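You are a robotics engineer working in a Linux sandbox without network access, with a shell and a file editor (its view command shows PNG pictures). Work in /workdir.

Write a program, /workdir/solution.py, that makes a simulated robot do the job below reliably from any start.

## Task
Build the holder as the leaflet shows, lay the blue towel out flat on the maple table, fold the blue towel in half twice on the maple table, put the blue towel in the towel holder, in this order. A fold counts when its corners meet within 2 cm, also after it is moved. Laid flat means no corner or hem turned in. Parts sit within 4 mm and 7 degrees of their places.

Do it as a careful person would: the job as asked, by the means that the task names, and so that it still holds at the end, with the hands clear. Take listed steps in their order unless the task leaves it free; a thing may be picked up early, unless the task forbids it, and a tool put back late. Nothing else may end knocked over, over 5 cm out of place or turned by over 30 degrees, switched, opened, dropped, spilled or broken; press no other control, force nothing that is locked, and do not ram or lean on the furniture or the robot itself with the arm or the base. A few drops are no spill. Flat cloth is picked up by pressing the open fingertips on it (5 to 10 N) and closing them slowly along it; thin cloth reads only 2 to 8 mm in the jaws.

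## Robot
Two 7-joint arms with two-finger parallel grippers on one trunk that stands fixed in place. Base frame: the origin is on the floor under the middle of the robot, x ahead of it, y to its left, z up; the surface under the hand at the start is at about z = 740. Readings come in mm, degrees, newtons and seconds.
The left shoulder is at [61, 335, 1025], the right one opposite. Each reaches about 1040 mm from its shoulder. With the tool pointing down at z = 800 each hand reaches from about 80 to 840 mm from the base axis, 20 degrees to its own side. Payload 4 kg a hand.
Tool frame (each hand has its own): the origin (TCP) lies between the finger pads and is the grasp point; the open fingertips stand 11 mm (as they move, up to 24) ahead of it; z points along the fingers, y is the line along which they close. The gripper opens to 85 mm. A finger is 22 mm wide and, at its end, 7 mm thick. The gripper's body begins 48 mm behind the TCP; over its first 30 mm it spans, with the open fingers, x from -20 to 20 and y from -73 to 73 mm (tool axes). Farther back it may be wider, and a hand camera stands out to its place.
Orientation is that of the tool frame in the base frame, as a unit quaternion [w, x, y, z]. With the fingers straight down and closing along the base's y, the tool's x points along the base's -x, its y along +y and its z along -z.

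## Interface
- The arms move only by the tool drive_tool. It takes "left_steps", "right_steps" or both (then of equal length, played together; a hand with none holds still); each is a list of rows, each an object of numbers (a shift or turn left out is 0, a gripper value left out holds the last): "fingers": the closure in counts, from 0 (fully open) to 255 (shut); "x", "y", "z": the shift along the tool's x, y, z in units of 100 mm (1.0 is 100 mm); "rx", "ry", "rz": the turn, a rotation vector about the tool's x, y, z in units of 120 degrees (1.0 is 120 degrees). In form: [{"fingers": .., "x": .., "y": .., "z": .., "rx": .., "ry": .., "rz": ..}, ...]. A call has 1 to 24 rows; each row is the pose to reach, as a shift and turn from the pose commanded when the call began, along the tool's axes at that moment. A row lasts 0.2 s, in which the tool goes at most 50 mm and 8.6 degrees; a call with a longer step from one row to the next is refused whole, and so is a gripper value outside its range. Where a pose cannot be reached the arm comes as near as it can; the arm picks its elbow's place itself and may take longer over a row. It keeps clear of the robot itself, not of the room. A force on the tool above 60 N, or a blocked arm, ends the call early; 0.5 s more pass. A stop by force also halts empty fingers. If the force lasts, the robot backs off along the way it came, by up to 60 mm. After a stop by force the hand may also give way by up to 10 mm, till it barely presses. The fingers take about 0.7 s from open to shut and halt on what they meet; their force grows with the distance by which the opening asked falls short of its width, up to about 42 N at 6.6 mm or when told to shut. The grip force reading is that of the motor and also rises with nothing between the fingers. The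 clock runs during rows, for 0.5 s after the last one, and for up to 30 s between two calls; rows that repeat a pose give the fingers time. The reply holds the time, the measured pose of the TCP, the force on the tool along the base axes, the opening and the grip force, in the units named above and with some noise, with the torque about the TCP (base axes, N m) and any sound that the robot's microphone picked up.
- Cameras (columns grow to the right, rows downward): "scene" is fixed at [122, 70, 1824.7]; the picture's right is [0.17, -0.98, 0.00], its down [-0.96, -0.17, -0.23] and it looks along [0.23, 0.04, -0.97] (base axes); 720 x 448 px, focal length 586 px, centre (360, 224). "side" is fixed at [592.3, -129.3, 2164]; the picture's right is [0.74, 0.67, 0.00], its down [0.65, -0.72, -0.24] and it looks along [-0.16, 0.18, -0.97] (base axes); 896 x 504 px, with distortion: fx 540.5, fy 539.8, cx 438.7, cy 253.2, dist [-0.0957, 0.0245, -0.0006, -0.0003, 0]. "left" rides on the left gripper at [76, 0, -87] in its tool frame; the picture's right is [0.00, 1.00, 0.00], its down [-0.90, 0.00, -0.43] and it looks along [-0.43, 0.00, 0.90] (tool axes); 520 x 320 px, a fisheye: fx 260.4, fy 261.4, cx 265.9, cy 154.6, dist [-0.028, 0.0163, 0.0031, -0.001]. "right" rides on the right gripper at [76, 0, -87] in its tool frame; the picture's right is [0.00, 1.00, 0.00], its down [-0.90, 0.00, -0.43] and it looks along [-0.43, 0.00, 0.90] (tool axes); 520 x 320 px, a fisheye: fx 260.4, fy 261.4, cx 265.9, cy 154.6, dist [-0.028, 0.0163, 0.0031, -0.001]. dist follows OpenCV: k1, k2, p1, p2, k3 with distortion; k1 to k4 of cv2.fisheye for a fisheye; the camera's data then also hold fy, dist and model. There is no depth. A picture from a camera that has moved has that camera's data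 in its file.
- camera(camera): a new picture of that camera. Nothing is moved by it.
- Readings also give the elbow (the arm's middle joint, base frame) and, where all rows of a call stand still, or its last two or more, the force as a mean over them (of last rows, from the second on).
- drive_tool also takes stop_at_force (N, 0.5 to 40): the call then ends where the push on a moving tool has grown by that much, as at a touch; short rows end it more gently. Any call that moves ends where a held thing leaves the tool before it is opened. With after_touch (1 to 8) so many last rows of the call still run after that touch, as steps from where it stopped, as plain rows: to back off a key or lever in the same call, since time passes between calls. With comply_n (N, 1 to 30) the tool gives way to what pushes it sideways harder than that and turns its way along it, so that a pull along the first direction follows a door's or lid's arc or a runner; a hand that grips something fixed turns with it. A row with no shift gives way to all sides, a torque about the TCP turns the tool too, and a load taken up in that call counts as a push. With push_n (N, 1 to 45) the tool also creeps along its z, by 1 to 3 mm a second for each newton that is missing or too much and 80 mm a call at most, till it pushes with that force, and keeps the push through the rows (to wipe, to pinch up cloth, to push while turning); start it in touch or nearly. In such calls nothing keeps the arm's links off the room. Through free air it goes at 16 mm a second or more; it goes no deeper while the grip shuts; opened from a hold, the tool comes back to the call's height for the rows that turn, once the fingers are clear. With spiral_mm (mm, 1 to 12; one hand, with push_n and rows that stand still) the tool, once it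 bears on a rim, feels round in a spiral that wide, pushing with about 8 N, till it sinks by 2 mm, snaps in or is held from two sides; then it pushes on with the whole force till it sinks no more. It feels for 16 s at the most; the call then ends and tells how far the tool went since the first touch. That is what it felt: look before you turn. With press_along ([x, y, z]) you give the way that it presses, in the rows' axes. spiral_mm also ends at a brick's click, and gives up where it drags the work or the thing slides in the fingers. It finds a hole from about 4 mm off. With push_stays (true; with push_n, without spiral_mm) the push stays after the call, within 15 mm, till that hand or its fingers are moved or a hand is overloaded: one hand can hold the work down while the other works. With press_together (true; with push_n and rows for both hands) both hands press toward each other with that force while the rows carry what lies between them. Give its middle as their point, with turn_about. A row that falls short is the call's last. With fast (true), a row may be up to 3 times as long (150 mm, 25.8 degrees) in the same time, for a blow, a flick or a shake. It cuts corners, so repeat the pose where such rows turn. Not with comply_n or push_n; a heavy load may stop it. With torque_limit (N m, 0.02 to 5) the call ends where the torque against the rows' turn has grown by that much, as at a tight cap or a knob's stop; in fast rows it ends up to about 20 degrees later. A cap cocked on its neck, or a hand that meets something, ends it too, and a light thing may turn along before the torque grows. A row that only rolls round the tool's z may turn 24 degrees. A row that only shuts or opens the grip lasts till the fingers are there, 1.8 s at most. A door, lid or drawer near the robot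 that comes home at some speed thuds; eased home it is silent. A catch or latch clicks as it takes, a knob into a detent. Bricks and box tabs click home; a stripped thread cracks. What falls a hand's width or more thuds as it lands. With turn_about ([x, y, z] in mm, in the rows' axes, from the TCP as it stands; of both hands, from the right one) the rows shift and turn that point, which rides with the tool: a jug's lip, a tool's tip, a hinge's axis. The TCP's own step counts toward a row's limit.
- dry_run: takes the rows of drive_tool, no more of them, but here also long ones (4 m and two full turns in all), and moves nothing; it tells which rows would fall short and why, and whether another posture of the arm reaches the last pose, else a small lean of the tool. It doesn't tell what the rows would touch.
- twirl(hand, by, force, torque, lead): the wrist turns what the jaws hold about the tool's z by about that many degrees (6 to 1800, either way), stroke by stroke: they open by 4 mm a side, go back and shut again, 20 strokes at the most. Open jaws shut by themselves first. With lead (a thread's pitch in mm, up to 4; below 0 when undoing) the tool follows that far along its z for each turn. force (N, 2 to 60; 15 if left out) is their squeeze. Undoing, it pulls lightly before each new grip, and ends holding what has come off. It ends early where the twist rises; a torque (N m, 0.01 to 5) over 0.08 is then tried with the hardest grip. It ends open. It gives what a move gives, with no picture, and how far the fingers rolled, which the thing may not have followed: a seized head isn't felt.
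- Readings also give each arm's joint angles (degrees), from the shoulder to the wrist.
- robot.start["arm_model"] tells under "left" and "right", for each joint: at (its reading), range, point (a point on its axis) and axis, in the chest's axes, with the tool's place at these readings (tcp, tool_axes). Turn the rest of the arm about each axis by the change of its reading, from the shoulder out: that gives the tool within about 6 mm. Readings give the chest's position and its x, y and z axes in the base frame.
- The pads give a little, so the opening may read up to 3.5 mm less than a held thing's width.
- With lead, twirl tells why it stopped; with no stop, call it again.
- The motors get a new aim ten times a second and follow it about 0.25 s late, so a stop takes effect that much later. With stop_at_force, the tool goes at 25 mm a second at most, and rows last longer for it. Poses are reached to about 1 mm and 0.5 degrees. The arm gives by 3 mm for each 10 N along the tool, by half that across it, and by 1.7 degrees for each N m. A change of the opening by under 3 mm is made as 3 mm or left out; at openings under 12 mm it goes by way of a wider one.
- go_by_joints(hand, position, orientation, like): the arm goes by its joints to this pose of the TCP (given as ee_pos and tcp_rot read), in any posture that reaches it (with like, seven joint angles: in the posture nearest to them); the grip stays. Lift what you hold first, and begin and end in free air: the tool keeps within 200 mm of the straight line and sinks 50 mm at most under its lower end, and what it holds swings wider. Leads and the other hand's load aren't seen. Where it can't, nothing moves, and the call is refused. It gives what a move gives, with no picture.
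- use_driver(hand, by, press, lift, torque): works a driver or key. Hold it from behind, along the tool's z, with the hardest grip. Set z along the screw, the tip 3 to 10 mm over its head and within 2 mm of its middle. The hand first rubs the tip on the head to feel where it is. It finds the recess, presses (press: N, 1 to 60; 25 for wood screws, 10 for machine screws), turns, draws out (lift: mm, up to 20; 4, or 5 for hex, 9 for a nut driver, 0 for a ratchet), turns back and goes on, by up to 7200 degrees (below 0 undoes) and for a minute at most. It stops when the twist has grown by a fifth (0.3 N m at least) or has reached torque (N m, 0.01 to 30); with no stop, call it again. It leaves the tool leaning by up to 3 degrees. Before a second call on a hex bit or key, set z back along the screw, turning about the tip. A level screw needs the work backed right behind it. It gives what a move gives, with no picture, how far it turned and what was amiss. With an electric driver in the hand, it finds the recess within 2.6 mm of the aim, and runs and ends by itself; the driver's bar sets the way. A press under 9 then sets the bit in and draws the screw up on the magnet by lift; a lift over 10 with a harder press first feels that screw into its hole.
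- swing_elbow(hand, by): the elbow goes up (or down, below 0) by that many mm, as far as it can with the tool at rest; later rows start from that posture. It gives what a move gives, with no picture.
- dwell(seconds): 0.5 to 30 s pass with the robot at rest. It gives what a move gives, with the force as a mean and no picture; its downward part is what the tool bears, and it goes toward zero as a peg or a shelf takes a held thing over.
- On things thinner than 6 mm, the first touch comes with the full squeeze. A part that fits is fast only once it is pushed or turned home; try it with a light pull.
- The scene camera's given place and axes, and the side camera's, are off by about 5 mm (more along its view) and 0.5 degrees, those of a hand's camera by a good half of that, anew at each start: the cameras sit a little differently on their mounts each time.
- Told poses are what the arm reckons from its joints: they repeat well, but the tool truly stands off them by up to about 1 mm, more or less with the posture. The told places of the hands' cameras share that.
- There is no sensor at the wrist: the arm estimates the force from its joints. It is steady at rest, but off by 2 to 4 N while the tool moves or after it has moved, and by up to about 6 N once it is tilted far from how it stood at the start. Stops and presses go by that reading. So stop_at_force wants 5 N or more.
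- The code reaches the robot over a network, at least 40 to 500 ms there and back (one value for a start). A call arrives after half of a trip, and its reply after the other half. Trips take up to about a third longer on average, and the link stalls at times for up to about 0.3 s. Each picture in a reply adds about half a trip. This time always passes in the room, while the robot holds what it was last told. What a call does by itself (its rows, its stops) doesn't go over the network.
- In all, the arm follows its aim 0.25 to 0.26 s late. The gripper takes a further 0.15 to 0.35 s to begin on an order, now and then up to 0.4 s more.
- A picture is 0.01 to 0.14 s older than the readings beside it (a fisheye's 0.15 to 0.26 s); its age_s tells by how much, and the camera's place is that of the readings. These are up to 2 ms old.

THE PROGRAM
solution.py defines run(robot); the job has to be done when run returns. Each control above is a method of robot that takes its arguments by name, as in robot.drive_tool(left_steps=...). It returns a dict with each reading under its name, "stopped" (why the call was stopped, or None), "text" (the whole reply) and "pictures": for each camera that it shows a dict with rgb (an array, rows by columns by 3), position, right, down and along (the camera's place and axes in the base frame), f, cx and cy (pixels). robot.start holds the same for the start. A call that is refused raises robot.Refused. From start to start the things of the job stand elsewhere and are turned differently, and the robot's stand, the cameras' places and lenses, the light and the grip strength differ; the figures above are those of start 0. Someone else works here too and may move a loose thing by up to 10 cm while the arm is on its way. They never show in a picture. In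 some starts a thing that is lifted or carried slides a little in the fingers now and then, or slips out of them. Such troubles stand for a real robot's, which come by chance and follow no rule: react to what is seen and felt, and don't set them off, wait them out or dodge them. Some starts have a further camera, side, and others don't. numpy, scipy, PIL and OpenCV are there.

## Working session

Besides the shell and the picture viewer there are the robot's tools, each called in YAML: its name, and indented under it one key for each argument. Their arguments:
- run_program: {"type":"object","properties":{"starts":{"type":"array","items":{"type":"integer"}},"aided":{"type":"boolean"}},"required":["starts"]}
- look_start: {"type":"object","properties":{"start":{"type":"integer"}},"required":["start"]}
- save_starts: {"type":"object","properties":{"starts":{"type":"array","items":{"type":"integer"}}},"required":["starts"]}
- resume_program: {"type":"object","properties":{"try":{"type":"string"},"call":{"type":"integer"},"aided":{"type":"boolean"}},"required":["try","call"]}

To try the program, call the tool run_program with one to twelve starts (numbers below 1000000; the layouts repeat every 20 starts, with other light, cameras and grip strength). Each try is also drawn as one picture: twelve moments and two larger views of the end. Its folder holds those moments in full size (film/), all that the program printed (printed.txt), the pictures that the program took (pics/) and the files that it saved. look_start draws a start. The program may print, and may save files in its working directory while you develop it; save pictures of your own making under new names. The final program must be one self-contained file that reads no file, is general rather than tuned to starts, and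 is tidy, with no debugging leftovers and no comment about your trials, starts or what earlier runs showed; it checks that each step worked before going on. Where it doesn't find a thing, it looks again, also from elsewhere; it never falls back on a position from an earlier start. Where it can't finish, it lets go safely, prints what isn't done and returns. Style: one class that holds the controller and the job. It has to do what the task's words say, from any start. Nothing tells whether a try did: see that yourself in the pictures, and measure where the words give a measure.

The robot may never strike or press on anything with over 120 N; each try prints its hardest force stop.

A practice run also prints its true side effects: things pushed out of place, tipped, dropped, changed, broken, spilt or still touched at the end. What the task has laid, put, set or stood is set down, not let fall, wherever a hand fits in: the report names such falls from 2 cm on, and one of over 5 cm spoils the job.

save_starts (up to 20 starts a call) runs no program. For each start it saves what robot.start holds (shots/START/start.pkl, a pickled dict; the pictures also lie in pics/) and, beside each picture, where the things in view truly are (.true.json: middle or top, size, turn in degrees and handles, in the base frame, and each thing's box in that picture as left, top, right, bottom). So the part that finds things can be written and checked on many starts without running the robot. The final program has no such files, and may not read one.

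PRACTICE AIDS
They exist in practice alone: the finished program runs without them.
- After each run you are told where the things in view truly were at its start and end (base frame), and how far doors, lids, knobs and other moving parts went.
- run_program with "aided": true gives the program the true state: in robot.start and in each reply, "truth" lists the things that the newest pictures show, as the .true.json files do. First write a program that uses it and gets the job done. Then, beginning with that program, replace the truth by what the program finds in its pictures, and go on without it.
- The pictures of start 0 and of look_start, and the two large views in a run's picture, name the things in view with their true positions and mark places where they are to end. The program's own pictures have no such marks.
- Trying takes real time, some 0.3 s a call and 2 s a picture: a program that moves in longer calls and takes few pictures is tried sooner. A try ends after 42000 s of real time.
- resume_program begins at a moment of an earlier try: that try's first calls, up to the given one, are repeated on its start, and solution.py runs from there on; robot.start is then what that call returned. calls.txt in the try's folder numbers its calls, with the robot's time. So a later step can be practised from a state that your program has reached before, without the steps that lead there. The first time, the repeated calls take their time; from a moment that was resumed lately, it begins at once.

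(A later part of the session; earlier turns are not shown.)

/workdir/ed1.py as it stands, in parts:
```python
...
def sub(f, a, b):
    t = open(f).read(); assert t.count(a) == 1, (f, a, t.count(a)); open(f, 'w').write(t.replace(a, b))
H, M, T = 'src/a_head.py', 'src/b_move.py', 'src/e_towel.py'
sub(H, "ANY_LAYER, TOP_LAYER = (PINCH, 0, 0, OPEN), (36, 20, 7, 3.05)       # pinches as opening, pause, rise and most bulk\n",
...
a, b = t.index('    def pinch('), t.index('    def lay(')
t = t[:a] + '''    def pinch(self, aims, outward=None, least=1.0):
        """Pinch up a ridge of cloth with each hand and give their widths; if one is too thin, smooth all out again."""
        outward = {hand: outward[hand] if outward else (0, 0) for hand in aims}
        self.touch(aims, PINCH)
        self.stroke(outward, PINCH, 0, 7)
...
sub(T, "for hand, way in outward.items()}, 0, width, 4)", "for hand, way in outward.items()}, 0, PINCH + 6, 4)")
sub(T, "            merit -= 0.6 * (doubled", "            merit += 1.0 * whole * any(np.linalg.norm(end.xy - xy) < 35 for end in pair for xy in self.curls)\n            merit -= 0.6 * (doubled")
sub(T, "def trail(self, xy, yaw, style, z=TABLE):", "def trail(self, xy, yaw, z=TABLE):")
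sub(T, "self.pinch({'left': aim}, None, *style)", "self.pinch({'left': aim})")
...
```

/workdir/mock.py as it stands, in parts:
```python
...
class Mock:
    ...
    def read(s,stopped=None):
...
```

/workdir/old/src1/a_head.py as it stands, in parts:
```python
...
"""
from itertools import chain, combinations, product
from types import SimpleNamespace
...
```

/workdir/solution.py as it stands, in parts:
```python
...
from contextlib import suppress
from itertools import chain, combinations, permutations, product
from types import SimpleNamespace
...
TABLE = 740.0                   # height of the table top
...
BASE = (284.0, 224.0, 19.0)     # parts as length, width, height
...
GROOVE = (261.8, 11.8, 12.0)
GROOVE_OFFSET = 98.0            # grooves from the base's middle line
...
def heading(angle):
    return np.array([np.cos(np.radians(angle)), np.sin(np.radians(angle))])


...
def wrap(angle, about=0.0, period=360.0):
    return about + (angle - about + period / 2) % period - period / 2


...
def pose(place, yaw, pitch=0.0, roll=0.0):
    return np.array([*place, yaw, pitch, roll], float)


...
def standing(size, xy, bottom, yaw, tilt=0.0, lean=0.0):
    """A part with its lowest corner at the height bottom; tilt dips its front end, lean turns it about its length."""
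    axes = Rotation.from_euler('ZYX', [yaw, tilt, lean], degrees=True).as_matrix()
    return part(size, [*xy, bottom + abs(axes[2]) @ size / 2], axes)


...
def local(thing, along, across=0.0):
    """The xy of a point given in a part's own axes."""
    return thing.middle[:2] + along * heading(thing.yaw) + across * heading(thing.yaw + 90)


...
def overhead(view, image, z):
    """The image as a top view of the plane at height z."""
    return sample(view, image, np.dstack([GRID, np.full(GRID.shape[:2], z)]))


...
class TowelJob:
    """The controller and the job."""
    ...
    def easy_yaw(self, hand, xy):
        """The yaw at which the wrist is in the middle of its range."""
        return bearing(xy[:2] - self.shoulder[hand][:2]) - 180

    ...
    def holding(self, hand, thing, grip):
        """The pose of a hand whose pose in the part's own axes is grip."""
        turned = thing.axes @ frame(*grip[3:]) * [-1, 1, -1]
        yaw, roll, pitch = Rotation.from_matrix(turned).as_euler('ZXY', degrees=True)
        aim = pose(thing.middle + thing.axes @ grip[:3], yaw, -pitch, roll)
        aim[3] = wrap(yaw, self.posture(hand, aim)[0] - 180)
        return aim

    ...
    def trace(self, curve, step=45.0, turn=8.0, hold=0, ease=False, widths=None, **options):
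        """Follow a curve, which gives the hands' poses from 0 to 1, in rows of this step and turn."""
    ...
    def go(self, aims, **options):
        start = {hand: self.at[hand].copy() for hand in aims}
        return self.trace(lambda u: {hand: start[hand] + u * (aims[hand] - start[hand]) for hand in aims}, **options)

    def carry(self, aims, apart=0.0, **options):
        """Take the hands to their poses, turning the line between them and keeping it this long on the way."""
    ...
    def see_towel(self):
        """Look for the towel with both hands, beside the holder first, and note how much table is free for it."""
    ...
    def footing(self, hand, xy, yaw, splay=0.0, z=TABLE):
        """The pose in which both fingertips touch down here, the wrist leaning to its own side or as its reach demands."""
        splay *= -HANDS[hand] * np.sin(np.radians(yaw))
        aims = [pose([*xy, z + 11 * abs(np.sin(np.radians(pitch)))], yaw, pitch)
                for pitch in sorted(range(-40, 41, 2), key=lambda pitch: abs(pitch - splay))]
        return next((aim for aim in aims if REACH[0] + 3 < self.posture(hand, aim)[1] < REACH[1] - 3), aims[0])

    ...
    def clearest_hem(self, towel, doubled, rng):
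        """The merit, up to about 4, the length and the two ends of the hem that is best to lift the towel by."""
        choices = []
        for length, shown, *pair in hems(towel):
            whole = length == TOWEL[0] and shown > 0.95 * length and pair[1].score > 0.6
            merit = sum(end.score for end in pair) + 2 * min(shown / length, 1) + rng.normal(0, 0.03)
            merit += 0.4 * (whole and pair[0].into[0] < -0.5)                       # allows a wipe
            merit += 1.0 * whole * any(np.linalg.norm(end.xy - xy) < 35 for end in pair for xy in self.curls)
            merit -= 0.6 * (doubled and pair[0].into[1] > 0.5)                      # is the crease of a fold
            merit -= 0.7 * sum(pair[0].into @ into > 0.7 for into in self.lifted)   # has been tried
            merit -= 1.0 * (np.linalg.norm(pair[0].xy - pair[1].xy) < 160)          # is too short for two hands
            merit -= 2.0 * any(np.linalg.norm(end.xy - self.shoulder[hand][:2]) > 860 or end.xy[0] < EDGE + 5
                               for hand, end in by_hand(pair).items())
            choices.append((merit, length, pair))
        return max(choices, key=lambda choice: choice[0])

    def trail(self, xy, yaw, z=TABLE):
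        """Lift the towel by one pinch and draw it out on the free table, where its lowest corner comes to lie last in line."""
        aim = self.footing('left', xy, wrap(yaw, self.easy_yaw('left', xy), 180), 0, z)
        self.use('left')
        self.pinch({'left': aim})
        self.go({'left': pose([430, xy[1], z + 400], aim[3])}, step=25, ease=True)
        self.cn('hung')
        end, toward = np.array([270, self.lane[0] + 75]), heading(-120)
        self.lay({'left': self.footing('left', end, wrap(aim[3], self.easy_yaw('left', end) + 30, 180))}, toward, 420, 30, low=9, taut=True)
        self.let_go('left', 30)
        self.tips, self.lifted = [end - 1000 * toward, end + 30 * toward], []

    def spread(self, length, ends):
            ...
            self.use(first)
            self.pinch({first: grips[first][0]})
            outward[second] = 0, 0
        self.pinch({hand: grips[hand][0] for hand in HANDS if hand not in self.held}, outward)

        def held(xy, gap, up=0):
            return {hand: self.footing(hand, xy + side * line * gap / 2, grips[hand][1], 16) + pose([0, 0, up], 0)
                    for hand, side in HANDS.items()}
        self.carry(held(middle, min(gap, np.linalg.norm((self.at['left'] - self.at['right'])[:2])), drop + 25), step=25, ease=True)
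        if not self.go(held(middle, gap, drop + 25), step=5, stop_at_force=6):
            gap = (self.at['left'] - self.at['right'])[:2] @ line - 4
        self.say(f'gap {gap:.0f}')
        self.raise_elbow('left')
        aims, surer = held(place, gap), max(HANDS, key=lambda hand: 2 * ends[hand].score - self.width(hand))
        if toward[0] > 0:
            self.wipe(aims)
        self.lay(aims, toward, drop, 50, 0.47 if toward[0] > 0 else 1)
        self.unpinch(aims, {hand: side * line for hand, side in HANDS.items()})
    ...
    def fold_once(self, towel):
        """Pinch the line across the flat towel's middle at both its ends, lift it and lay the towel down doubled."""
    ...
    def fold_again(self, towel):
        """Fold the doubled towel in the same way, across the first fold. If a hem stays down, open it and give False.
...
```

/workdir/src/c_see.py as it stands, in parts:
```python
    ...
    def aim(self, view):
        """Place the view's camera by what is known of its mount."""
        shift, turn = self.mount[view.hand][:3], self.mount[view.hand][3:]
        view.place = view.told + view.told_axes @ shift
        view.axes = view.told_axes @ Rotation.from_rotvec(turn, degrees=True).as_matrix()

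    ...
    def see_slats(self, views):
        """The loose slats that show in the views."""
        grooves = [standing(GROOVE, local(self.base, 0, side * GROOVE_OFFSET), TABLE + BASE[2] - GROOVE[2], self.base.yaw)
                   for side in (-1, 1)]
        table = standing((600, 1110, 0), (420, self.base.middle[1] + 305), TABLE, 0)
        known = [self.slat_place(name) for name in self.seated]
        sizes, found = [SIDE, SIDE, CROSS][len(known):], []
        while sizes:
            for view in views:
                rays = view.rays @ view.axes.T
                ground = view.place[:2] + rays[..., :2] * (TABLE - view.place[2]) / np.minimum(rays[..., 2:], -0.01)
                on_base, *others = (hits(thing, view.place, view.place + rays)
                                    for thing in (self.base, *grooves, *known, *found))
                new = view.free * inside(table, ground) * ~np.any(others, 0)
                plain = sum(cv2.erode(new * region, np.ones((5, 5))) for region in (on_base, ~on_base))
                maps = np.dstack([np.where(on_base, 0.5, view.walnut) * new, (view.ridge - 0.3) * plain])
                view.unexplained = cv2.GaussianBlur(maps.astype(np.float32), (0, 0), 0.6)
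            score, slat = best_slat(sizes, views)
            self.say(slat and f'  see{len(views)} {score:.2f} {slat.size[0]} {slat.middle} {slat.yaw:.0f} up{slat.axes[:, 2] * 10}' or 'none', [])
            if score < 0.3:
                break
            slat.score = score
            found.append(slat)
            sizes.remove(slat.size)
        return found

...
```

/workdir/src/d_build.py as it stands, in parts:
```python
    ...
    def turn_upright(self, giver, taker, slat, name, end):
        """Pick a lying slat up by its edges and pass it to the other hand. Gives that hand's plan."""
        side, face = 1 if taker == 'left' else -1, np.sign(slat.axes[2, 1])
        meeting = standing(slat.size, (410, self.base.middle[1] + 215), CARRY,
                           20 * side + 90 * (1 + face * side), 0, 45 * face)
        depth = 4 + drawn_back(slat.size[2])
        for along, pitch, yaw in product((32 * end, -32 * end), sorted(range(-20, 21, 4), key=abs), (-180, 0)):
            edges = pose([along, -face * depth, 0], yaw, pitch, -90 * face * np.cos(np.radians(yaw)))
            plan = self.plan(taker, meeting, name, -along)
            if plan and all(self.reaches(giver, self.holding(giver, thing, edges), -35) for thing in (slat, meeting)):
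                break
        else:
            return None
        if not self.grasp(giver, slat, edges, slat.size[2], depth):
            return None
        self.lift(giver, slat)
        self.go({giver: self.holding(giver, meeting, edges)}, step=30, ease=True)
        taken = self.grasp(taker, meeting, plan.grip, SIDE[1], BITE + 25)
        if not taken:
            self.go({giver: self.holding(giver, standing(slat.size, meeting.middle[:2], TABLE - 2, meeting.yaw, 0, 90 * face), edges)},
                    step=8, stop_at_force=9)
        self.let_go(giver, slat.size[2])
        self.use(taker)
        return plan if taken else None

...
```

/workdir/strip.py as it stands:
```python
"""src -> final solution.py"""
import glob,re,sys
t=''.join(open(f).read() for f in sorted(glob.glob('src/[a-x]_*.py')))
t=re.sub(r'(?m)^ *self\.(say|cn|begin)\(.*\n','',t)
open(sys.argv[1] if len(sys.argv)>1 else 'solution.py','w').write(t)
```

View /workdir/v/h.png

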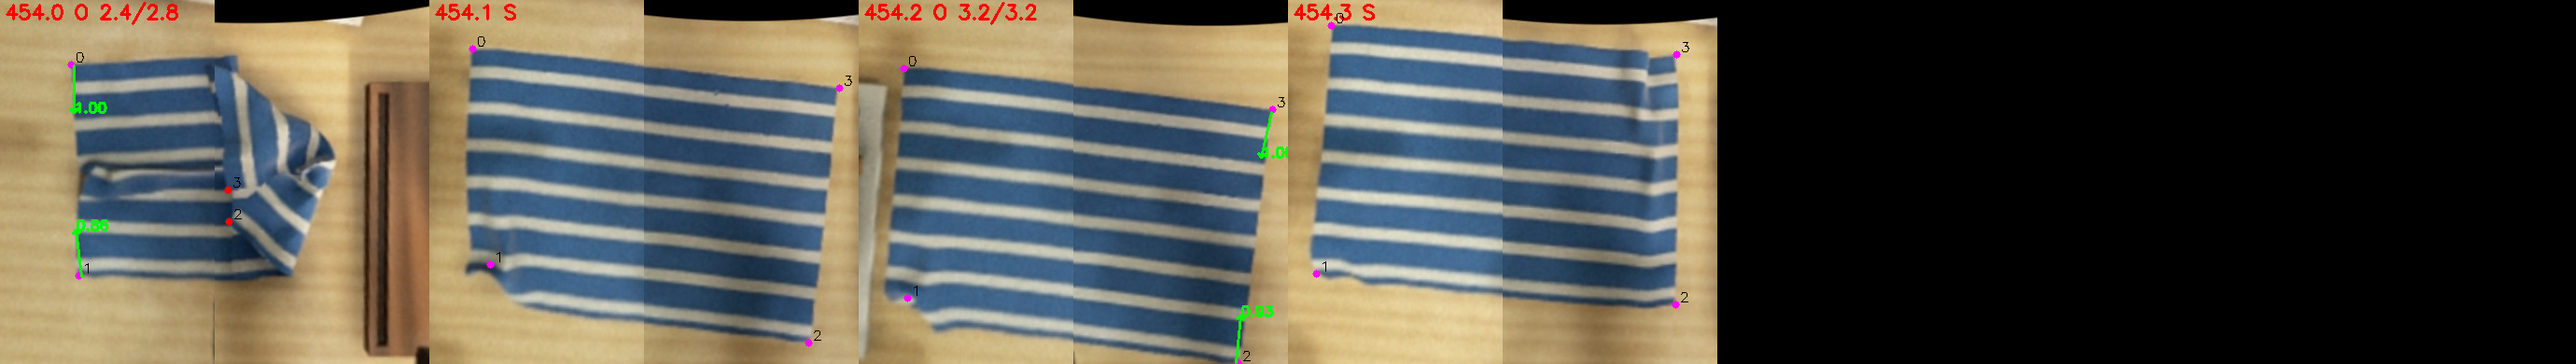

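```bash
cd /workdir; python - <<'E'
exec(open('ed1.py').read().split("sub(H,")[0].replace("H, M, T =","H, M, T ="))
sub(T, "shown > 0.95 * length and", "shown > 0.88 * length and")
sub(T, """            merit += 1.0 * whole * any(np.linalg.norm(end.xy - xy) < 35 for end in pair for xy in self.curls)
""", """            curled = any(np.linalg.norm(end.xy - xy) < 35 for end in pair for xy in self.curls)
            merit += 1.0 * (whole and curled)                                       # takes out a curl
""")
E
python strip.py; python mock.py 0 8 13 15 17 19 2>&1 | tail -20; python - <<'E'
import ast,re
t=open('/workdir/solution.py').read(); tree=ast.parse(t)
names=[n.name for n in ast.walk(tree) if isinstance(n,ast.FunctionDef)]+[x.id for n in tree.body if isinstance(n,ast.Assign) for x in ast.walk(n.targets[0]) if isinstance(x,ast.Name)]+[a.asname or a.name for n in tree.body if isinstance(n,(ast.Import,ast.ImportFrom)) for a in n.names]
print('unused',[n for n in names if len(re.findall(r'\b'+n+r'\b',t))<2])
print('attrs',sorted({a for a in re.findall(r'self\.(\w+)',t)}-set(names)))
print('long',[(i+1,len(l)) for i,l in enumerate(t.split('\n')) if len(l)>125])
for f in ast.walk(tree):
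    if isinstance(f,ast.FunctionDef):
        st={n.id for n in ast.walk(f) if isinstance(n,ast.Name) and isinstance(n.ctx,ast.Store)}|{a.arg for a in f.args.args}; ld={n.id for n in ast.walk(f) if isinstance(n,ast.Name) and isinstance(n.ctx,ast.Load)}
        if st-ld-{'_','self'}: print(f.name,st-ld-{'_','self'})
E
sed -n '/def fold_once/,$p' solution.py
```

```text
0 t 384 calls 188 pics 38
8 t 386 calls 188 pics 38
13 t 392 calls 192 pics 41    MOCK lean left 0 [327. 280. 924.] 149
15 t 384 calls 188 pics 38
17 t 390 calls 192 pics 41    MOCK lean left 1 [328. 247. 924.] 149
19 t 384 calls 188 pics 38    MOCK lean left 3 [327. 218. 924.] 145
unused ['__init__', 'permutations']
attrs ['at', 'base', 'calibrated', 'curls', 'fumbles', 'lane', 'mount', 'reading', 'robot', 'seated', 'sent', 'shoulder', 'tint', 'tips']
long [(738, 127), (926, 135), (1184, 127), (1190, 140), (1214, 131), (1299, 128)]
    def fold_once(self, towel):
        """Pinch the line across the flat towel's middle at both its ends, lift it and lay the towel down doubled."""
        a, b, c, d = towel.corners
        grips, middle, turn = crease_grips(towel, (a + d) / 2, (b + c) / 2, (13.5, 13.5), (-180, 0), (0, 0))
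        # Pinching askew takes out the shear with which the towel lies, so that its halves hang in line.
        askew = np.clip(2 * (np.linalg.norm(b - d) - np.linalg.norm(a - c)), -12, 12)
        self.tips, self.lifted, self.fumbles = [middle + 1000 * heading(125)], [], 0        # all corners gather near left
        self.pinch({hand: aim + pose([0, 0, 0], askew) for hand, aim in placed(grips, middle + [0, 4], turn).items()})
        drop = (TOWEL[0] - PINCH) / 2
        self.go(placed(grips, middle, turn, drop + 45), step=20)
        self.crease_down(placed(grips, np.array([410, self.lane[0] + 125]), 0, 0, -30), heading(-90), drop + 15, 55)

    def fold_again(self, towel):
        """Fold the doubled towel in the same way, across the first fold. If a hem stays down, open it and give False.

        At the open end the fingers lean, so that their outer edges bite into both hems.
        """
        a, b, c, d = towel.corners
        right, left = (striped_middle(towel, (near + far) / 2, unit(far - near)) for near, far in ((a, b), (d, c)))
        grips, middle, turn = crease_grips(towel, right, left, (11.7, 15), (-360, -360), (18, 6))
        if self.pinch(placed(grips, middle, turn))['left'] < TWO_HEMS:
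            self.peel()
            return False
        self.shift(HANDS, [0, 0, 125], step=20)
        self.lay_packet(grips)
        return True

    def peel(self):
        """Turn the upper layer back like a page with the left hand, so that the hem under it can be taken."""
        self.shift(['right'], [0, 0, -32], step=10)
        self.let_go('right', 30)
        self.use('left')
        start = self.at['left'].copy()
        radius = (start[1] - self.lane[0] - 70) / 2
        self.trace(lambda u: {'left': start + pose([0, 0, -25 * u], 0) + pose([0, *(radius * (heading(180 * u) - [1, 0]))], 0)},
                   step=25, ease=True)
        self.let_go('left', 30)
        self.tips = []

    def lay_packet(self, grips):
        """Lay the hanging packet on the table the same way round as it will go into the holder."""
        self.crease_down(placed(grips, np.array([430, self.lane[0] + 135]), 180, 0, 30), heading(-90), 138, 35)

    def lift_packet(self, towel):
        """Pin the packet just inside its crease, push the crease up against that finger with the other, and lift it."""
        a, b, c, d = towel.corners
        grips, middle, turn = crease_grips(towel, b + 30 * unit(c - b), a + 30 * unit(d - a), (18, 17), (-360, -360), (6, 6))
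        turn, lean = wrap(turn, 180), 24
        outward, slant = heading(turn + 90), np.cos(np.radians(lean))
        self.pinch(placed(grips, middle + (10 + slant * PINCH / 2) * outward, turn, 0, lean),
                   dict.fromkeys(HANDS, slant * outward), 2.95)
        self.go(placed(grips, middle, turn, 165), step=20)
        return grips

    def stow(self, towel):
        """Lay the packet into the holder over the left wall. If the holder is not seen, put it back and give False."""
        grips = self.lift_packet(towel)
        self.shift(HANDS, [0, 0, 45])
        self.carry(placed(grips, local(self.base, -18, 140), self.base.yaw + 180, 220), step=22, ease=True, hold=1)
        if not self.see_base([self.look('right')]):
            self.lay_packet(grips)
            self.find_base('right')
            return False
        ends = placed(grips, local(self.base, -18, -46), self.base.yaw + 180, BASE[2])
        self.crease_down(ends, heading(self.base.yaw - 90), 140, 45, 25)
        return True

    def lies_in_holder(self):
        """Whether the towel shows from above as a neat packet within the holder."""
        self.use('right')
        views = []
        for across in (-30, 30):
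            self.travel({'right': self.vantage('right', local(self.base, 15, across), 1120, self.base.yaw - 180, 0, 14)},
                        widths={'right': OPEN}, hold=1)
            views.append(self.look('right'))
        towel = self.towel_in(views, TABLE + BASE[2] + 6, 0.6)
        return towel and measures(towel, PACKET, 13) and inside(self.base, towel.outline, 5).all()

    def fetch(self, towel):
        """Take the towel off the holder, by the spot that has the most room around it."""
        room = cv2.distanceTransform(towel.cloth, cv2.DIST_L2, 3)
        for name in self.seated:
            room[inside(self.slat_place(name), GRID, 35)] = 0
        xy = GRID[np.unravel_index(room.argmax(), room.shape)]
        self.trail(xy, self.base.yaw + 90, TABLE + BASE[2] * inside(self.base, xy, 20))

    def pack_towel(self):
        """Flatten the towel, fold it twice and stow it, going on from how it is seen to lie after each move."""
        moves = misses = slack = 0          # moves counts the folds and the re-layings of the packet
        smoothed = np.zeros(4, bool)
        for attempt in range(40):
            before, moves = moves if misses < 3 else 0, 0
            try:
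                towel = self.see_towel()
                if inside(self.base, towel.outline, -15).any():
                    self.fetch(towel)
                elif measures(towel, FLAT, 32) and (towel.gaps * ~smoothed).max() > 9:
                    corner = (towel.gaps * ~smoothed).argmax()
                    smoothed[corner] = True
                    self.smooth_corner(towel, corner)
                elif measures(towel, FLAT, 11 + slack) and not self.curls:
                    self.fold_once(towel)
                    moves, slack, smoothed[:] = 1, 0, False
                elif before == 1 and measures(towel, HALF, 8 if misses else 17):
                    moves = 2 if self.fold_again(towel) else 0
                elif before > 2 and measures(towel, PACKET, 7 if before == 3 else 11):
                    if self.stow(towel) and self.lies_in_holder():
                        return
                    moves = before
                elif before in (2, 3) and measures(towel, PACKET, 14):
                    self.lay_packet(self.lift_packet(towel))
                    moves = before + 1
                else:
                    slack = min(slack + measures(towel, FLAT, 14), 2)
                    smoothed[:] = False
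                    self.open_out(towel, np.random.default_rng(attempt))
                misses = 0
            except (InterruptedError, RuntimeError):
                moves, misses = before, misses + 1
                self.set_down()
                if misses > 7:
                    break
        raise RuntimeError('the towel did not come to lie right')

    # ------------------------------------------------------------------ the job

    def run(self):
        """Do the steps in their order; if one cannot be finished, let go and tell what is left."""
        steps = [('build the holder', self.build_holder), ('lay out, fold and stow the towel', self.pack_towel)]
        try:
            while steps:
                steps[0][1]()
                steps.pop(0)
        except (RuntimeError, InterruptedError, self.robot.Refused) as trouble:
            with suppress(RuntimeError, InterruptedError, self.robot.Refused):
                self.set_down()
            print(f'Not done: {"; ".join(name for name, _ in steps)} ({trouble}).')


def run(robot):
    TowelJob(robot).run()
```

```bash
cd /workdir; for n in 738 926 1184 1190 1214 1299; do sed -n ${n}p solution.py; done; python - <<'E'
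exec(open('ed1.py').read().split("sub(H,")[0])
C, D = 'src/c_see.py', 'src/d_build.py'
sub(H, "combinations, permutations, product", "combinations, product")
sub(T, """        radius = (start[1] - self.lane[0] - 70) / 2
        self.trace(lambda u: {'left': start + pose([0, 0, -25 * u], 0) + pose([0, *(radius * (heading(180 * u) - [1, 0]))], 0)},
                   step=25, ease=True)
""", """        radius = (start[1] - self.lane[0] - 70) / 2
        self.trace(lambda u: {'left': start + pose([0, *(radius * heading(180 * u) - [radius, 25 * u])], 0)}, step=25, ease=True)
""".replace(", step=25, ease=True)", ",\n                   step=25, ease=True)"))
sub(T, """        self.lay({'left': self.footing('left', end, wrap(aim[3], self.easy_yaw('left', end) + 30, 180))}, toward, 420, 30, low=9, taut=True)
""", """        aim = self.footing('left', end, wrap(aim[3], self.easy_yaw('left', end) + 30, 180))
        self.lay({'left': aim}, toward, 420, 30, low=9, taut=True)
""")
sub(T, '''"""Lift the towel by one pinch and draw it out on the free table, where its lowest corner comes to lie last in line."""''',
    '''"""Lift the towel by one pinch and draw it out on the free table, so that its lowest corner trails."""''')
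sub(T, """        self.carry(held(middle, min(gap, np.linalg.norm((self.at['left'] - self.at['right'])[:2])), drop + 25), step=25, ease=True)
""", """        apart = np.linalg.norm((self.at['left'] - self.at['right'])[:2])
        self.carry(held(middle, min(gap, apart), drop + 25), step=25, ease=True)
""")
sub(D, """            self.go({giver: self.holding(giver, standing(slat.size, meeting.middle[:2], TABLE - 2, meeting.yaw, 0, 90 * face), edges)},
                    step=8, stop_at_force=9)
""", """            lying = standing(slat.size, meeting.middle[:2], TABLE - 2, meeting.yaw, 0, 90 * face)
            self.go({giver: self.holding(giver, lying, edges)}, step=8, stop_at_force=9)
""")
sub(C, """        grooves = [standing(GROOVE, local(self.base, 0, side * GROOVE_OFFSET), TABLE + BASE[2] - GROOVE[2], self.base.yaw)
                   for side in (-1, 1)]
""", """        grooves = [standing(GROOVE, local(self.base, 0, across), TABLE + BASE[2] - GROOVE[2], self.base.yaw)
                   for across in (-GROOVE_OFFSET, GROOVE_OFFSET)]
""")
E
python strip.py; awk 'length>125{print FILENAME": "FNR": "$0}' solution.py; python mock.py 0 13 2>&1 | tail; python - <<'E'
import sys; sys.argv=sys.argv[:1]
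exec(open('/workdir/mock.py').read())
S.TWO_HEMS=99
for lay in (0,8,13):
    m=Mock(lay); J=S.TowelJob(m); J.base=m.base; J.calibrated=set(S.HANDS); t=J.see_towel(); J.fold_once(t); t=J.see_towel(); print(lay,J.fold_again(t),J.at['left'].round(),J.lane,J.held)
E
cp solution.py old/final_a.py
```

```text
        tones = [np.where(overhead(view, view.coloured, z) > 0.99, overhead(view, view.blueness, z), np.nan) for view in views]
            self.go({giver: self.holding(giver, standing(slat.size, meeting.middle[:2], TABLE - 2, meeting.yaw, 0, 90 * face), edges)},
        """Lift the towel by one pinch and draw it out on the free table, where its lowest corner comes to lie last in line."""
        self.lay({'left': self.footing('left', end, wrap(aim[3], self.easy_yaw('left', end) + 30, 180))}, toward, 420, 30, low=9, taut=True)
        self.carry(held(middle, min(gap, np.linalg.norm((self.at['left'] - self.at['right'])[:2])), drop + 25), step=25, ease=True)
        self.trace(lambda u: {'left': start + pose([0, 0, -25 * u], 0) + pose([0, *(radius * (heading(180 * u) - [1, 0]))], 0)},
solution.py: 738:         tones = [np.where(overhead(view, view.coloured, z) > 0.99, overhead(view, view.blueness, z), np.nan) for view in views]
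0 t 384 calls 188 pics 38
13 t 392 calls 192 pics 41    MOCK lean left 0 [327. 280. 924.] 149
0 False [ 411.   17.  813. -273.  -18.    0.] (np.float64(-71.92400862169194), np.float64(386.0)) {}
8 False [ 412.  -30.  813. -269.  -18.    0.] (np.float64(-118.96287811039227), np.float64(350.0)) {}
13 False [ 412.  106.  813. -270.  -18.    0.] (np.float64(17.072496972775184), np.float64(494.0)) {}
```

```bash
cd /workdir; python - <<'E'
exec(open('ed1.py').read().split("sub(H,")[0])
sub('src/c_see.py', "overhead(view, view.blueness, z), np.nan) for view in views]", "overhead(view, view.blueness, z), np.nan)\n                 for view in views]")
E
python strip.py; python mock.py 3 2>&1 | tail -3; cp solution.py old/final_a.py; grep -nE "say|truth|pickle|open\(" solution.py
```

```text
3 t 386 calls 188 pics 38
```

run_program:
  starts: [508,509,510,511,512,513,514,515,516,517,518,519]

```text
start 508: the program ran to its end; ended at 979 s after 407 calls; force stops 0; side effects: none; picture: runs/094_start508/film.png
truly, at the start (base frame, mm): towel holder middle [383.0, -256.0, 749.0], turned -101.0 degrees; side slat middle [380.0, 455.0, 782.0], turned -90.0 degrees; side slat middle [380.0, 415.0, 782.0], turned -90.0 degrees; cross slat middle [380.0, 375.0, 786.0], turned -90.0 degrees; blue towel middle [382.0, 86.0, 761.0], its own corners [[458.0, -4.0, 741.0], [402.0, 83.0, 741.0], [352.0, 247.0, 741.0], [470.0, 91.0, 741.0]], 27% lying open; maple table top [585.0, 70.0, 740.0], turned -90.0 degrees; towel holder top [366.0, -253.0, 759.0], turned -101.0 degrees; towel holder leaflet middle [722.0, 42.0, 873.0], turned -93.0 degrees; slat board middle [380.0, 415.0, 754.0], turned -90.0 degrees
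truly, at the end (base frame, mm): towel holder middle [384.0, -255.0, 749.0], turned -101.0 degrees; side slat middle [403.0, -160.0, 777.0], turned -101.0 degrees; side slat middle [365.0, -353.0, 777.0], turned -101.0 degrees; cross slat middle [493.0, -278.0, 793.0], turned -11.0 degrees; blue towel middle [366.0, -242.0, 763.0], its own corners [[285.0, -164.0, 765.0], [281.0, -170.0, 760.0], [284.0, -161.0, 761.0], [286.0, -160.0, 763.0]], 26% lying open; maple table top [585.0, 70.0, 740.0], turned -90.0 degrees; towel holder top [366.0, -252.0, 759.0], turned -101.0 degrees; slat board middle [380.0, 416.0, 754.0], turned -90.0 degrees

start 509: the program ran to its end; ended at 1979 s after 926 calls; force stops 0; side effects: none; picture: runs/094_start509/film.png
truly, at the start (base frame, mm): towel holder middle [400.0, -207.0, 749.0], turned -84.0 degrees; side slat middle [372.0, 500.0, 782.0], turned -91.0 degrees; side slat middle [371.0, 460.0, 782.0], turned -91.0 degrees; cross slat middle [370.0, 420.0, 786.0], turned -91.0 degrees; blue towel middle [382.0, 136.0, 761.0], its own corners [[458.0, 46.0, 741.0], [402.0, 133.0, 741.0], [352.0, 297.0, 741.0], [470.0, 141.0, 741.0]], 27% lying open; maple table top [585.0, 120.0, 740.0], turned -90.0 degrees; towel holder top [383.0, -209.0, 759.0], turned -84.0 degrees; slat board middle [371.0, 460.0, 754.0], turned -91.0 degrees; towel holder leaflet middle [711.0, 125.0, 873.0], turned -85.0 degrees
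truly, at the end (base frame, mm): towel holder middle [401.0, -207.0, 749.0], turned -84.0 degrees; side slat middle [412.0, -304.0, 777.0], turned -84.0 degrees; side slat middle [390.0, -109.0, 777.0], turned -84.0 degrees; cross slat middle [510.0, -195.0, 793.0], turned -174.0 degrees; blue towel middle [459.0, 187.0, 743.0], its own corners [[296.0, 17.0, 741.0], [558.0, -21.0, 748.0], [551.0, 305.0, 741.0], [364.0, 399.0, 744.0]], 92% lying open; maple table top [585.0, 120.0, 740.0], turned -90.0 degrees; towel holder top [383.0, -209.0, 759.0], turned -84.0 degrees; slat board middle [354.0, 471.0, 754.0], turned -95.0 degrees; towel holder leaflet middle [711.0, 125.0, 873.0], turned -85.0 degrees
Not done: lay out, fold and stow the towel (the towel did not come to lie right).

start 510: the program ran to its end; ended at 619 s after 331 calls; force stops 0; side effects: none; picture: runs/094_start510/film.png
truly, at the start (base frame, mm): towel holder middle [401.0, -219.0, 749.0], turned -89.0 degrees; side slat middle [363.0, 509.0, 782.0], turned -81.0 degrees; side slat middle [369.0, 470.0, 782.0], turned -81.0 degrees; cross slat middle [375.0, 430.0, 786.0], turned -81.0 degrees; blue towel middle [382.0, 136.0, 761.0], its own corners [[458.0, 46.0, 741.0], [402.0, 133.0, 741.0], [352.0, 297.0, 741.0], [470.0, 141.0, 741.0]], 27% lying open; maple table top [585.0, 120.0, 740.0], turned -90.0 degrees; towel holder top [383.0, -219.0, 759.0], turned -89.0 degrees; slat board middle [369.0, 470.0, 754.0], turned -81.0 degrees; towel holder leaflet middle [690.0, 129.0, 873.0], turned -98.0 degrees
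truly, at the end (base frame, mm): towel holder middle [403.0, -218.0, 749.0], turned -89.0 degrees; side slat middle [405.0, -318.0, 777.0], turned -89.0 degrees; side slat middle [401.0, -120.0, 777.0], turned -89.0 degrees; cross slat middle [513.0, -217.0, 793.0], turned 1.0 degrees; blue towel middle [383.0, -206.0, 763.0], its own corners [[289.0, -136.0, 764.0], [292.0, -141.0, 762.0], [286.0, -150.0, 760.0], [292.0, -138.0, 766.0]], 26% lying open; maple table top [585.0, 120.0, 740.0], turned -90.0 degrees; towel holder top [385.0, -219.0, 759.0], turned -89.0 degrees; slat board middle [369.0, 472.0, 754.0], turned -81.0 degrees

start 511: the program ran to its end; ended at 2288 s after 974 calls; force stops 0; side effects: none; picture: runs/094_start511/film.png
truly, at the start (base frame, mm): towel holder middle [361.0, -219.0, 749.0], turned -86.0 degrees; side slat middle [405.0, 509.0, 782.0], turned -90.0 degrees; side slat middle [405.0, 469.0, 782.0], turned -90.0 degrees; cross slat middle [405.0, 430.0, 786.0], turned -90.0 degrees; blue towel middle [382.0, 136.0, 761.0], its own corners [[458.0, 46.0, 741.0], [402.0, 133.0, 741.0], [352.0, 297.0, 741.0], [470.0, 141.0, 741.0]], 27% lying open; maple table top [585.0, 120.0, 740.0], turned -90.0 degrees; towel holder top [343.0, -220.0, 759.0], turned -86.0 degrees; slat board middle [405.0, 469.0, 754.0], turned -90.0 degrees; towel holder leaflet middle [697.0, 119.0, 873.0], turned -98.0 degrees
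truly, at the end (base frame, mm): towel holder middle [362.0, -219.0, 749.0], turned -86.0 degrees; side slat middle [369.0, -317.0, 777.0], turned -86.0 degrees; side slat middle [356.0, -121.0, 777.0], turned -86.0 degrees; cross slat middle [473.0, -211.0, 793.0], turned -176.0 degrees; blue towel middle [418.0, 114.0, 747.0], its own corners [[505.0, -95.0, 741.0], [248.0, -32.0, 747.0], [418.0, 299.0, 741.0], [500.0, 214.0, 753.0]], 75% lying open; maple table top [585.0, 120.0, 740.0], turned -90.0 degrees; towel holder top [344.0, -220.0, 759.0], turned -86.0 degrees; towel holder leaflet middle [697.0, 119.0, 873.0], turned -98.0 degrees; faucet base middle [905.0, 120.0, 798.0], turned -90.0 degrees
Not done: lay out, fold and stow the towel (the towel did not come to lie right).

start 512: the program ran to its end; ended at 1485 s after 653 calls; force stops 0; side effects: none; picture: runs/094_start512/film.png
truly, at the start (base frame, mm): towel holder middle [376.0, -229.0, 749.0], turned -81.0 degrees; side slat middle [380.0, 508.0, 782.0], turned -91.0 degrees; side slat middle [380.0, 468.0, 782.0], turned -91.0 degrees; cross slat middle [380.0, 428.0, 786.0], turned -91.0 degrees; blue towel middle [382.0, 136.0, 761.0], its own corners [[458.0, 46.0, 741.0], [402.0, 133.0, 741.0], [352.0, 297.0, 741.0], [470.0, 141.0, 741.0]], 27% lying open; maple table top [585.0, 120.0, 740.0], turned -90.0 degrees; towel holder top [358.0, -231.0, 759.0], turned -81.0 degrees; slat board middle [380.0, 468.0, 754.0], turned -91.0 degrees; towel holder leaflet middle [707.0, 120.0, 873.0], turned -88.0 degrees
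truly, at the end (base frame, mm): towel holder middle [379.0, -229.0, 749.0], turned -81.0 degrees; side slat middle [394.0, -327.0, 777.0], turned -81.0 degrees; side slat middle [363.0, -132.0, 777.0], turned -81.0 degrees; cross slat middle [488.0, -212.0, 793.0], turned -171.0 degrees; blue towel middle [354.0, -223.0, 763.0], its own corners [[253.0, -167.0, 770.0], [268.0, -176.0, 761.0], [250.0, -181.0, 760.0], [254.0, -170.0, 772.0]], 27% lying open; maple table top [585.0, 120.0, 740.0], turned -90.0 degrees; towel holder top [361.0, -232.0, 759.0], turned -81.0 degrees; slat board middle [380.0, 469.0, 754.0], turned -91.0 degrees

start 513: the program ran to its end; ended at 775 s after 391 calls; force stops 0; side effects: none; picture: runs/094_start513/film.png
truly, at the start (base frame, mm): towel holder middle [407.0, -124.0, 749.0], turned -103.0 degrees; side slat middle [367.0, 609.0, 782.0], turned -94.0 degrees; side slat middle [364.0, 569.0, 782.0], turned -94.0 degrees; cross slat middle [361.0, 529.0, 786.0], turned -94.0 degrees; blue towel middle [382.0, 236.0, 761.0], its own corners [[458.0, 146.0, 741.0], [402.0, 233.0, 741.0], [352.0, 397.0, 741.0], [470.0, 241.0, 741.0]], 27% lying open; maple table top [585.0, 220.0, 740.0], turned -90.0 degrees; towel holder top [389.0, -120.0, 759.0], turned -103.0 degrees; slat board middle [364.0, 569.0, 754.0], turned -94.0 degrees; towel holder leaflet middle [692.0, 206.0, 873.0], turned -90.0 degrees
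truly, at the end (base frame, mm): towel holder middle [411.0, -125.0, 749.0], turned -103.0 degrees; side slat middle [390.0, -222.0, 777.0], turned -103.0 degrees; side slat middle [433.0, -30.0, 777.0], turned -103.0 degrees; cross slat middle [519.0, -150.0, 793.0], turned 167.0 degrees; blue towel middle [393.0, -112.0, 763.0], its own corners [[316.0, -25.0, 763.0], [318.0, -30.0, 760.0], [311.0, -38.0, 760.0], [317.0, -27.0, 765.0]], 27% lying open; maple table top [585.0, 220.0, 740.0], turned -90.0 degrees; towel holder top [393.0, -121.0, 759.0], turned -103.0 degrees; slat board middle [362.0, 575.0, 754.0], turned -96.0 degrees

start 514: the program ran to its end; ended at 2183 s after 982 calls; force stops 1, the hardest at 60 N; side effects: none; picture: runs/094_start514/film.png
truly, at the start (base frame, mm): towel holder middle [355.0, -202.0, 749.0], turned -91.0 degrees; side slat middle [362.0, 506.0, 782.0], turned -94.0 degrees; side slat middle [359.0, 466.0, 782.0], turned -94.0 degrees; cross slat middle [356.0, 426.0, 786.0], turned -94.0 degrees; blue towel middle [382.0, 136.0, 761.0], its own corners [[458.0, 46.0, 741.0], [402.0, 133.0, 741.0], [352.0, 297.0, 741.0], [470.0, 141.0, 741.0]], 27% lying open; maple table top [585.0, 120.0, 740.0], turned -90.0 degrees; towel holder top [337.0, -202.0, 759.0], turned -91.0 degrees; slat board middle [359.0, 466.0, 754.0], turned -94.0 degrees; towel holder leaflet middle [688.0, 108.0, 873.0], turned -99.0 degrees; filter base middle [876.0, 539.0, 772.0], turned -85.0 degrees
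truly, at the end (base frame, mm): towel holder middle [357.0, -202.0, 749.0], turned -90.0 degrees; side slat middle [357.0, -300.0, 777.0], turned -90.0 degrees; side slat middle [358.0, -104.0, 777.0], turned -90.0 degrees; cross slat middle [468.0, -203.0, 793.0], turned 0.0 degrees; blue towel middle [411.0, 123.0, 743.0], its own corners [[285.0, 230.0, 741.0], [556.0, 211.0, 741.0], [538.0, 218.0, 744.0], [268.0, 194.0, 751.0]], 52% lying open; maple table top [585.0, 120.0, 740.0], turned -90.0 degrees; towel holder top [339.0, -202.0, 759.0], turned -90.0 degrees; towel holder leaflet middle [688.0, 108.0, 873.0], turned -99.0 degrees; faucet base middle [905.0, 120.0, 798.0], turned -90.0 degrees
Not done: lay out, fold and stow the towel (the towel did not come to lie right).

start 515: the program ran to its end; ended at 1206 s after 567 calls; force stops 0; side effects: none; picture: runs/094_start515/film.png
truly, at the start (base frame, mm): towel holder middle [367.0, -256.0, 749.0], turned -93.0 degrees; side slat middle [417.0, 450.0, 782.0], turned -102.0 degrees; side slat middle [409.0, 411.0, 782.0], turned -102.0 degrees; cross slat middle [401.0, 372.0, 786.0], turned -102.0 degrees; blue towel middle [382.0, 86.0, 761.0], its own corners [[458.0, -4.0, 741.0], [402.0, 83.0, 741.0], [352.0, 247.0, 741.0], [470.0, 91.0, 741.0]], 27% lying open; maple table top [585.0, 70.0, 740.0], turned -90.0 degrees; towel holder top [349.0, -256.0, 759.0], turned -93.0 degrees; slat board middle [409.0, 411.0, 754.0], turned -102.0 degrees; towel holder leaflet middle [714.0, 58.0, 873.0], turned -87.0 degrees
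truly, at the end (base frame, mm): towel holder middle [369.0, -256.0, 749.0], turned -92.0 degrees; side slat middle [365.0, -354.0, 777.0], turned -93.0 degrees; side slat middle [373.0, -158.0, 777.0], turned -93.0 degrees; cross slat middle [479.0, -262.0, 793.0], turned 178.0 degrees; blue towel middle [351.0, -242.0, 763.0], its own corners [[262.0, -166.0, 761.0], [263.0, -169.0, 760.0], [257.0, -179.0, 760.0], [263.0, -169.0, 768.0]], 26% lying open; maple table top [585.0, 70.0, 740.0], turned -90.0 degrees; towel holder top [351.0, -255.0, 759.0], turned -92.0 degrees; slat board middle [409.0, 411.0, 754.0], turned -102.0 degrees

start 516: the program ran to its end; ended at 636 s after 295 calls; force stops 0; side effects: none; picture: runs/094_start516/film.png
truly, at the start (base frame, mm): towel holder middle [393.0, -196.0, 749.0], turned -99.0 degrees; side slat middle [383.0, 507.0, 782.0], turned -89.0 degrees; side slat middle [384.0, 467.0, 782.0], turned -89.0 degrees; cross slat middle [385.0, 427.0, 786.0], turned -89.0 degrees; blue towel middle [382.0, 136.0, 761.0], its own corners [[458.0, 46.0, 741.0], [402.0, 133.0, 741.0], [352.0, 297.0, 741.0], [470.0, 141.0, 741.0]], 27% lying open; maple table top [585.0, 120.0, 740.0], turned -90.0 degrees; towel holder top [375.0, -194.0, 759.0], turned -99.0 degrees; slat board middle [384.0, 467.0, 754.0], turned -89.0 degrees; towel holder leaflet middle [693.0, 110.0, 873.0], turned -94.0 degrees; filter base middle [894.0, 533.0, 772.0], turned -94.0 degrees
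truly, at the end (base frame, mm): towel holder middle [394.0, -197.0, 749.0], turned -98.0 degrees; side slat middle [380.0, -295.0, 777.0], turned -98.0 degrees; side slat middle [409.0, -100.0, 777.0], turned -99.0 degrees; cross slat middle [503.0, -214.0, 793.0], turned 172.0 degrees; blue towel middle [375.0, -185.0, 763.0], its own corners [[291.0, -103.0, 763.0], [293.0, -108.0, 761.0], [288.0, -116.0, 760.0], [294.0, -105.0, 765.0]], 27% lying open; maple table top [585.0, 120.0, 740.0], turned -90.0 degrees; towel holder top [376.0, -194.0, 759.0], turned -98.0 degrees; slat board middle [384.0, 468.0, 754.0], turned -89.0 degrees; towel holder leaflet middle [693.0, 110.0, 873.0], turned -94.0 degrees

start 517: the program ran to its end; ended at 1498 s after 733 calls; force stops 0; side effects: none; picture: runs/094_start517/film.png
truly, at the start (base frame, mm): towel holder middle [375.0, -128.0, 749.0], turned -90.0 degrees; side slat middle [371.0, 607.0, 782.0], turned -89.0 degrees; side slat middle [372.0, 567.0, 782.0], turned -89.0 degrees; cross slat middle [373.0, 527.0, 786.0], turned -89.0 degrees; blue towel middle [382.0, 236.0, 761.0], its own corners [[458.0, 146.0, 741.0], [402.0, 233.0, 741.0], [352.0, 397.0, 741.0], [470.0, 241.0, 741.0]], 27% lying open; maple table top [585.0, 220.0, 740.0], turned -90.0 degrees; towel holder top [357.0, -128.0, 759.0], turned -90.0 degrees; slat board middle [372.0, 567.0, 754.0], turned -89.0 degrees; towel holder leaflet middle [686.0, 216.0, 873.0], turned -86.0 degrees
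truly, at the end (base frame, mm): towel holder middle [375.0, -126.0, 749.0], turned -90.0 degrees; side slat middle [375.0, -28.0, 777.0], turned -90.0 degrees; side slat middle [375.0, -224.0, 777.0], turned -90.0 degrees; cross slat middle [485.0, -126.0, 793.0], turned 180.0 degrees; blue towel middle [353.0, -113.0, 763.0], its own corners [[256.0, -47.0, 761.0], [266.0, -44.0, 763.0], [266.0, -44.0, 764.0], [263.0, -55.0, 760.0]], 27% lying open; maple table top [585.0, 220.0, 740.0], turned -90.0 degrees; towel holder top [357.0, -126.0, 759.0], turned -90.0 degrees; slat board middle [372.0, 568.0, 754.0], turned -89.0 degrees

start 518: the program ran to its end; ended at 1725 s after 771 calls; force stops 0; side effects: none; picture: runs/094_start518/film.png
truly, at the start (base frame, mm): towel holder middle [354.0, -227.0, 749.0], turned -94.0 degrees; side slat middle [403.0, 502.0, 782.0], turned -100.0 degrees; side slat middle [396.0, 462.0, 782.0], turned -100.0 degrees; cross slat middle [389.0, 423.0, 786.0], turned -100.0 degrees; blue towel middle [382.0, 136.0, 761.0], its own corners [[458.0, 46.0, 741.0], [402.0, 133.0, 741.0], [352.0, 297.0, 741.0], [470.0, 141.0, 741.0]], 27% lying open; maple table top [585.0, 120.0, 740.0], turned -90.0 degrees; towel holder top [336.0, -226.0, 759.0], turned -94.0 degrees; towel holder leaflet middle [701.0, 141.0, 873.0], turned -87.0 degrees; slat board middle [396.0, 462.0, 754.0], turned -100.0 degrees
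truly, at the end (base frame, mm): towel holder middle [356.0, -227.0, 749.0], turned -94.0 degrees; side slat middle [350.0, -326.0, 777.0], turned -94.0 degrees; side slat middle [362.0, -130.0, 777.0], turned -94.0 degrees; cross slat middle [466.0, -235.0, 793.0], turned 176.0 degrees; blue towel middle [337.0, -215.0, 763.0], its own corners [[252.0, -141.0, 768.0], [243.0, -154.0, 760.0], [248.0, -143.0, 760.0], [254.0, -141.0, 760.0]], 26% lying open; maple table top [585.0, 120.0, 740.0], turned -90.0 degrees; towel holder top [338.0, -226.0, 759.0], turned -94.0 degrees; slat board middle [396.0, 462.0, 754.0], turned -100.0 degrees

start 519: the program ran to its end; ended at 2191 s after 1011 calls; force stops 0; side effects: none; picture: runs/094_start519/film.png
truly, at the start (base frame, mm): towel holder middle [386.0, -159.0, 749.0], turned -91.0 degrees; side slat middle [380.0, 559.0, 782.0], turned -82.0 degrees; side slat middle [386.0, 519.0, 782.0], turned -82.0 degrees; cross slat middle [391.0, 480.0, 786.0], turned -82.0 degrees; blue towel middle [382.0, 186.0, 761.0], its own corners [[458.0, 96.0, 741.0], [402.0, 183.0, 741.0], [352.0, 347.0, 741.0], [470.0, 191.0, 741.0]], 27% lying open; maple table top [585.0, 170.0, 740.0], turned -90.0 degrees; towel holder top [368.0, -158.0, 759.0], turned -91.0 degrees; slat board middle [386.0, 519.0, 754.0], turned -82.0 degrees; towel holder leaflet middle [693.0, 176.0, 873.0], turned -95.0 degrees
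truly, at the end (base frame, mm): towel holder middle [391.0, -172.0, 749.0], turned -87.0 degrees; side slat middle [396.0, -270.0, 777.0], turned -87.0 degrees; side slat middle [386.0, -73.0, 777.0], turned -87.0 degrees; cross slat middle [501.0, -167.0, 793.0], turned -177.0 degrees; blue towel middle [396.0, 168.0, 742.0], its own corners [[522.0, -31.0, 741.0], [260.0, -12.0, 755.0], [265.0, 370.0, 741.0], [539.0, 356.0, 741.0]], 98% lying open; maple table top [585.0, 170.0, 740.0], turned -90.0 degrees; towel holder top [373.0, -172.0, 759.0], turned -87.0 degrees; slat board middle [371.0, 533.0, 754.0], turned -86.0 degrees; towel holder leaflet middle [693.0, 176.0, 873.0], turned -95.0 degrees
Not done: lay out, fold and stow the towel (the towel did not come to lie right).
```

```bash
cd /workdir; ls runs/094_start509 runs/094_start509/pics | head -20; ls runs/094_start509/pics | wc -l; ls runs/094_start509/pics | sed -n '60,75p' | tr '\n' ' '; cat runs/094_start509/pics/$(ls runs/094_start509/pics | grep json | sed -n 20p) | head -c 900; echo; head -5 runs/094_start509/calls.txt; cmp solution.py old/final_a.py; for d in runs/094_*; do echo $d $(stat -c %y $d/calls.txt | cut -c12-19) $(wc -l < $d/calls.txt); done
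```

```text
runs/094_start509:
calls.txt
film
film.png
pics
printed.txt
solution.py

runs/094_start509/pics:
000_left.json
000_left.png
000_right.json
000_right.png
000_scene.json
000_scene.png
000_side.json
000_side.png
004_right.json
004_right.png
007_right.json
224
138_left.png 146_left.json 146_left.png 156_left.json 156_left.png 182_left.json 182_left.png 183_right.json 183_right.png 217_left.json 217_left.png 218_right.json 218_right.png 244_left.json 244_left.png 245_right.json {"position": [505.4, -60.5, 977.1], "right": [0.1115, -0.9938, -0.0017], "down": [-0.8974, -0.1015, 0.4293], "along": [-0.4268, -0.0463, -0.9031], "f": 260.4, "cx": 265.9, "cy": 154.6, "fy": 261.4, "dist": [-0.028, 0.0163, 0.0031, -0.001], "model": "fisheye", "age_s": 0.181}
1 5.2 s drive_tool
2 10.0 s drive_tool
3 10.1 s camera
4 12.1 s drive_tool
5 12.2 s camera
runs/094_start508 00:00:00 407
runs/094_start509 00:00:00 926
runs/094_start510 00:00:00 331
runs/094_start511 00:00:00 974
runs/094_start512 00:00:00 643
runs/094_start513 00:00:00 391
runs/094_start514 00:00:00 982
runs/094_start515 00:00:00 567
runs/094_start516 00:00:00 295
runs/094_start517 00:00:00 733
runs/094_start518 00:00:00 771
runs/094_start519 00:00:00 1011
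```

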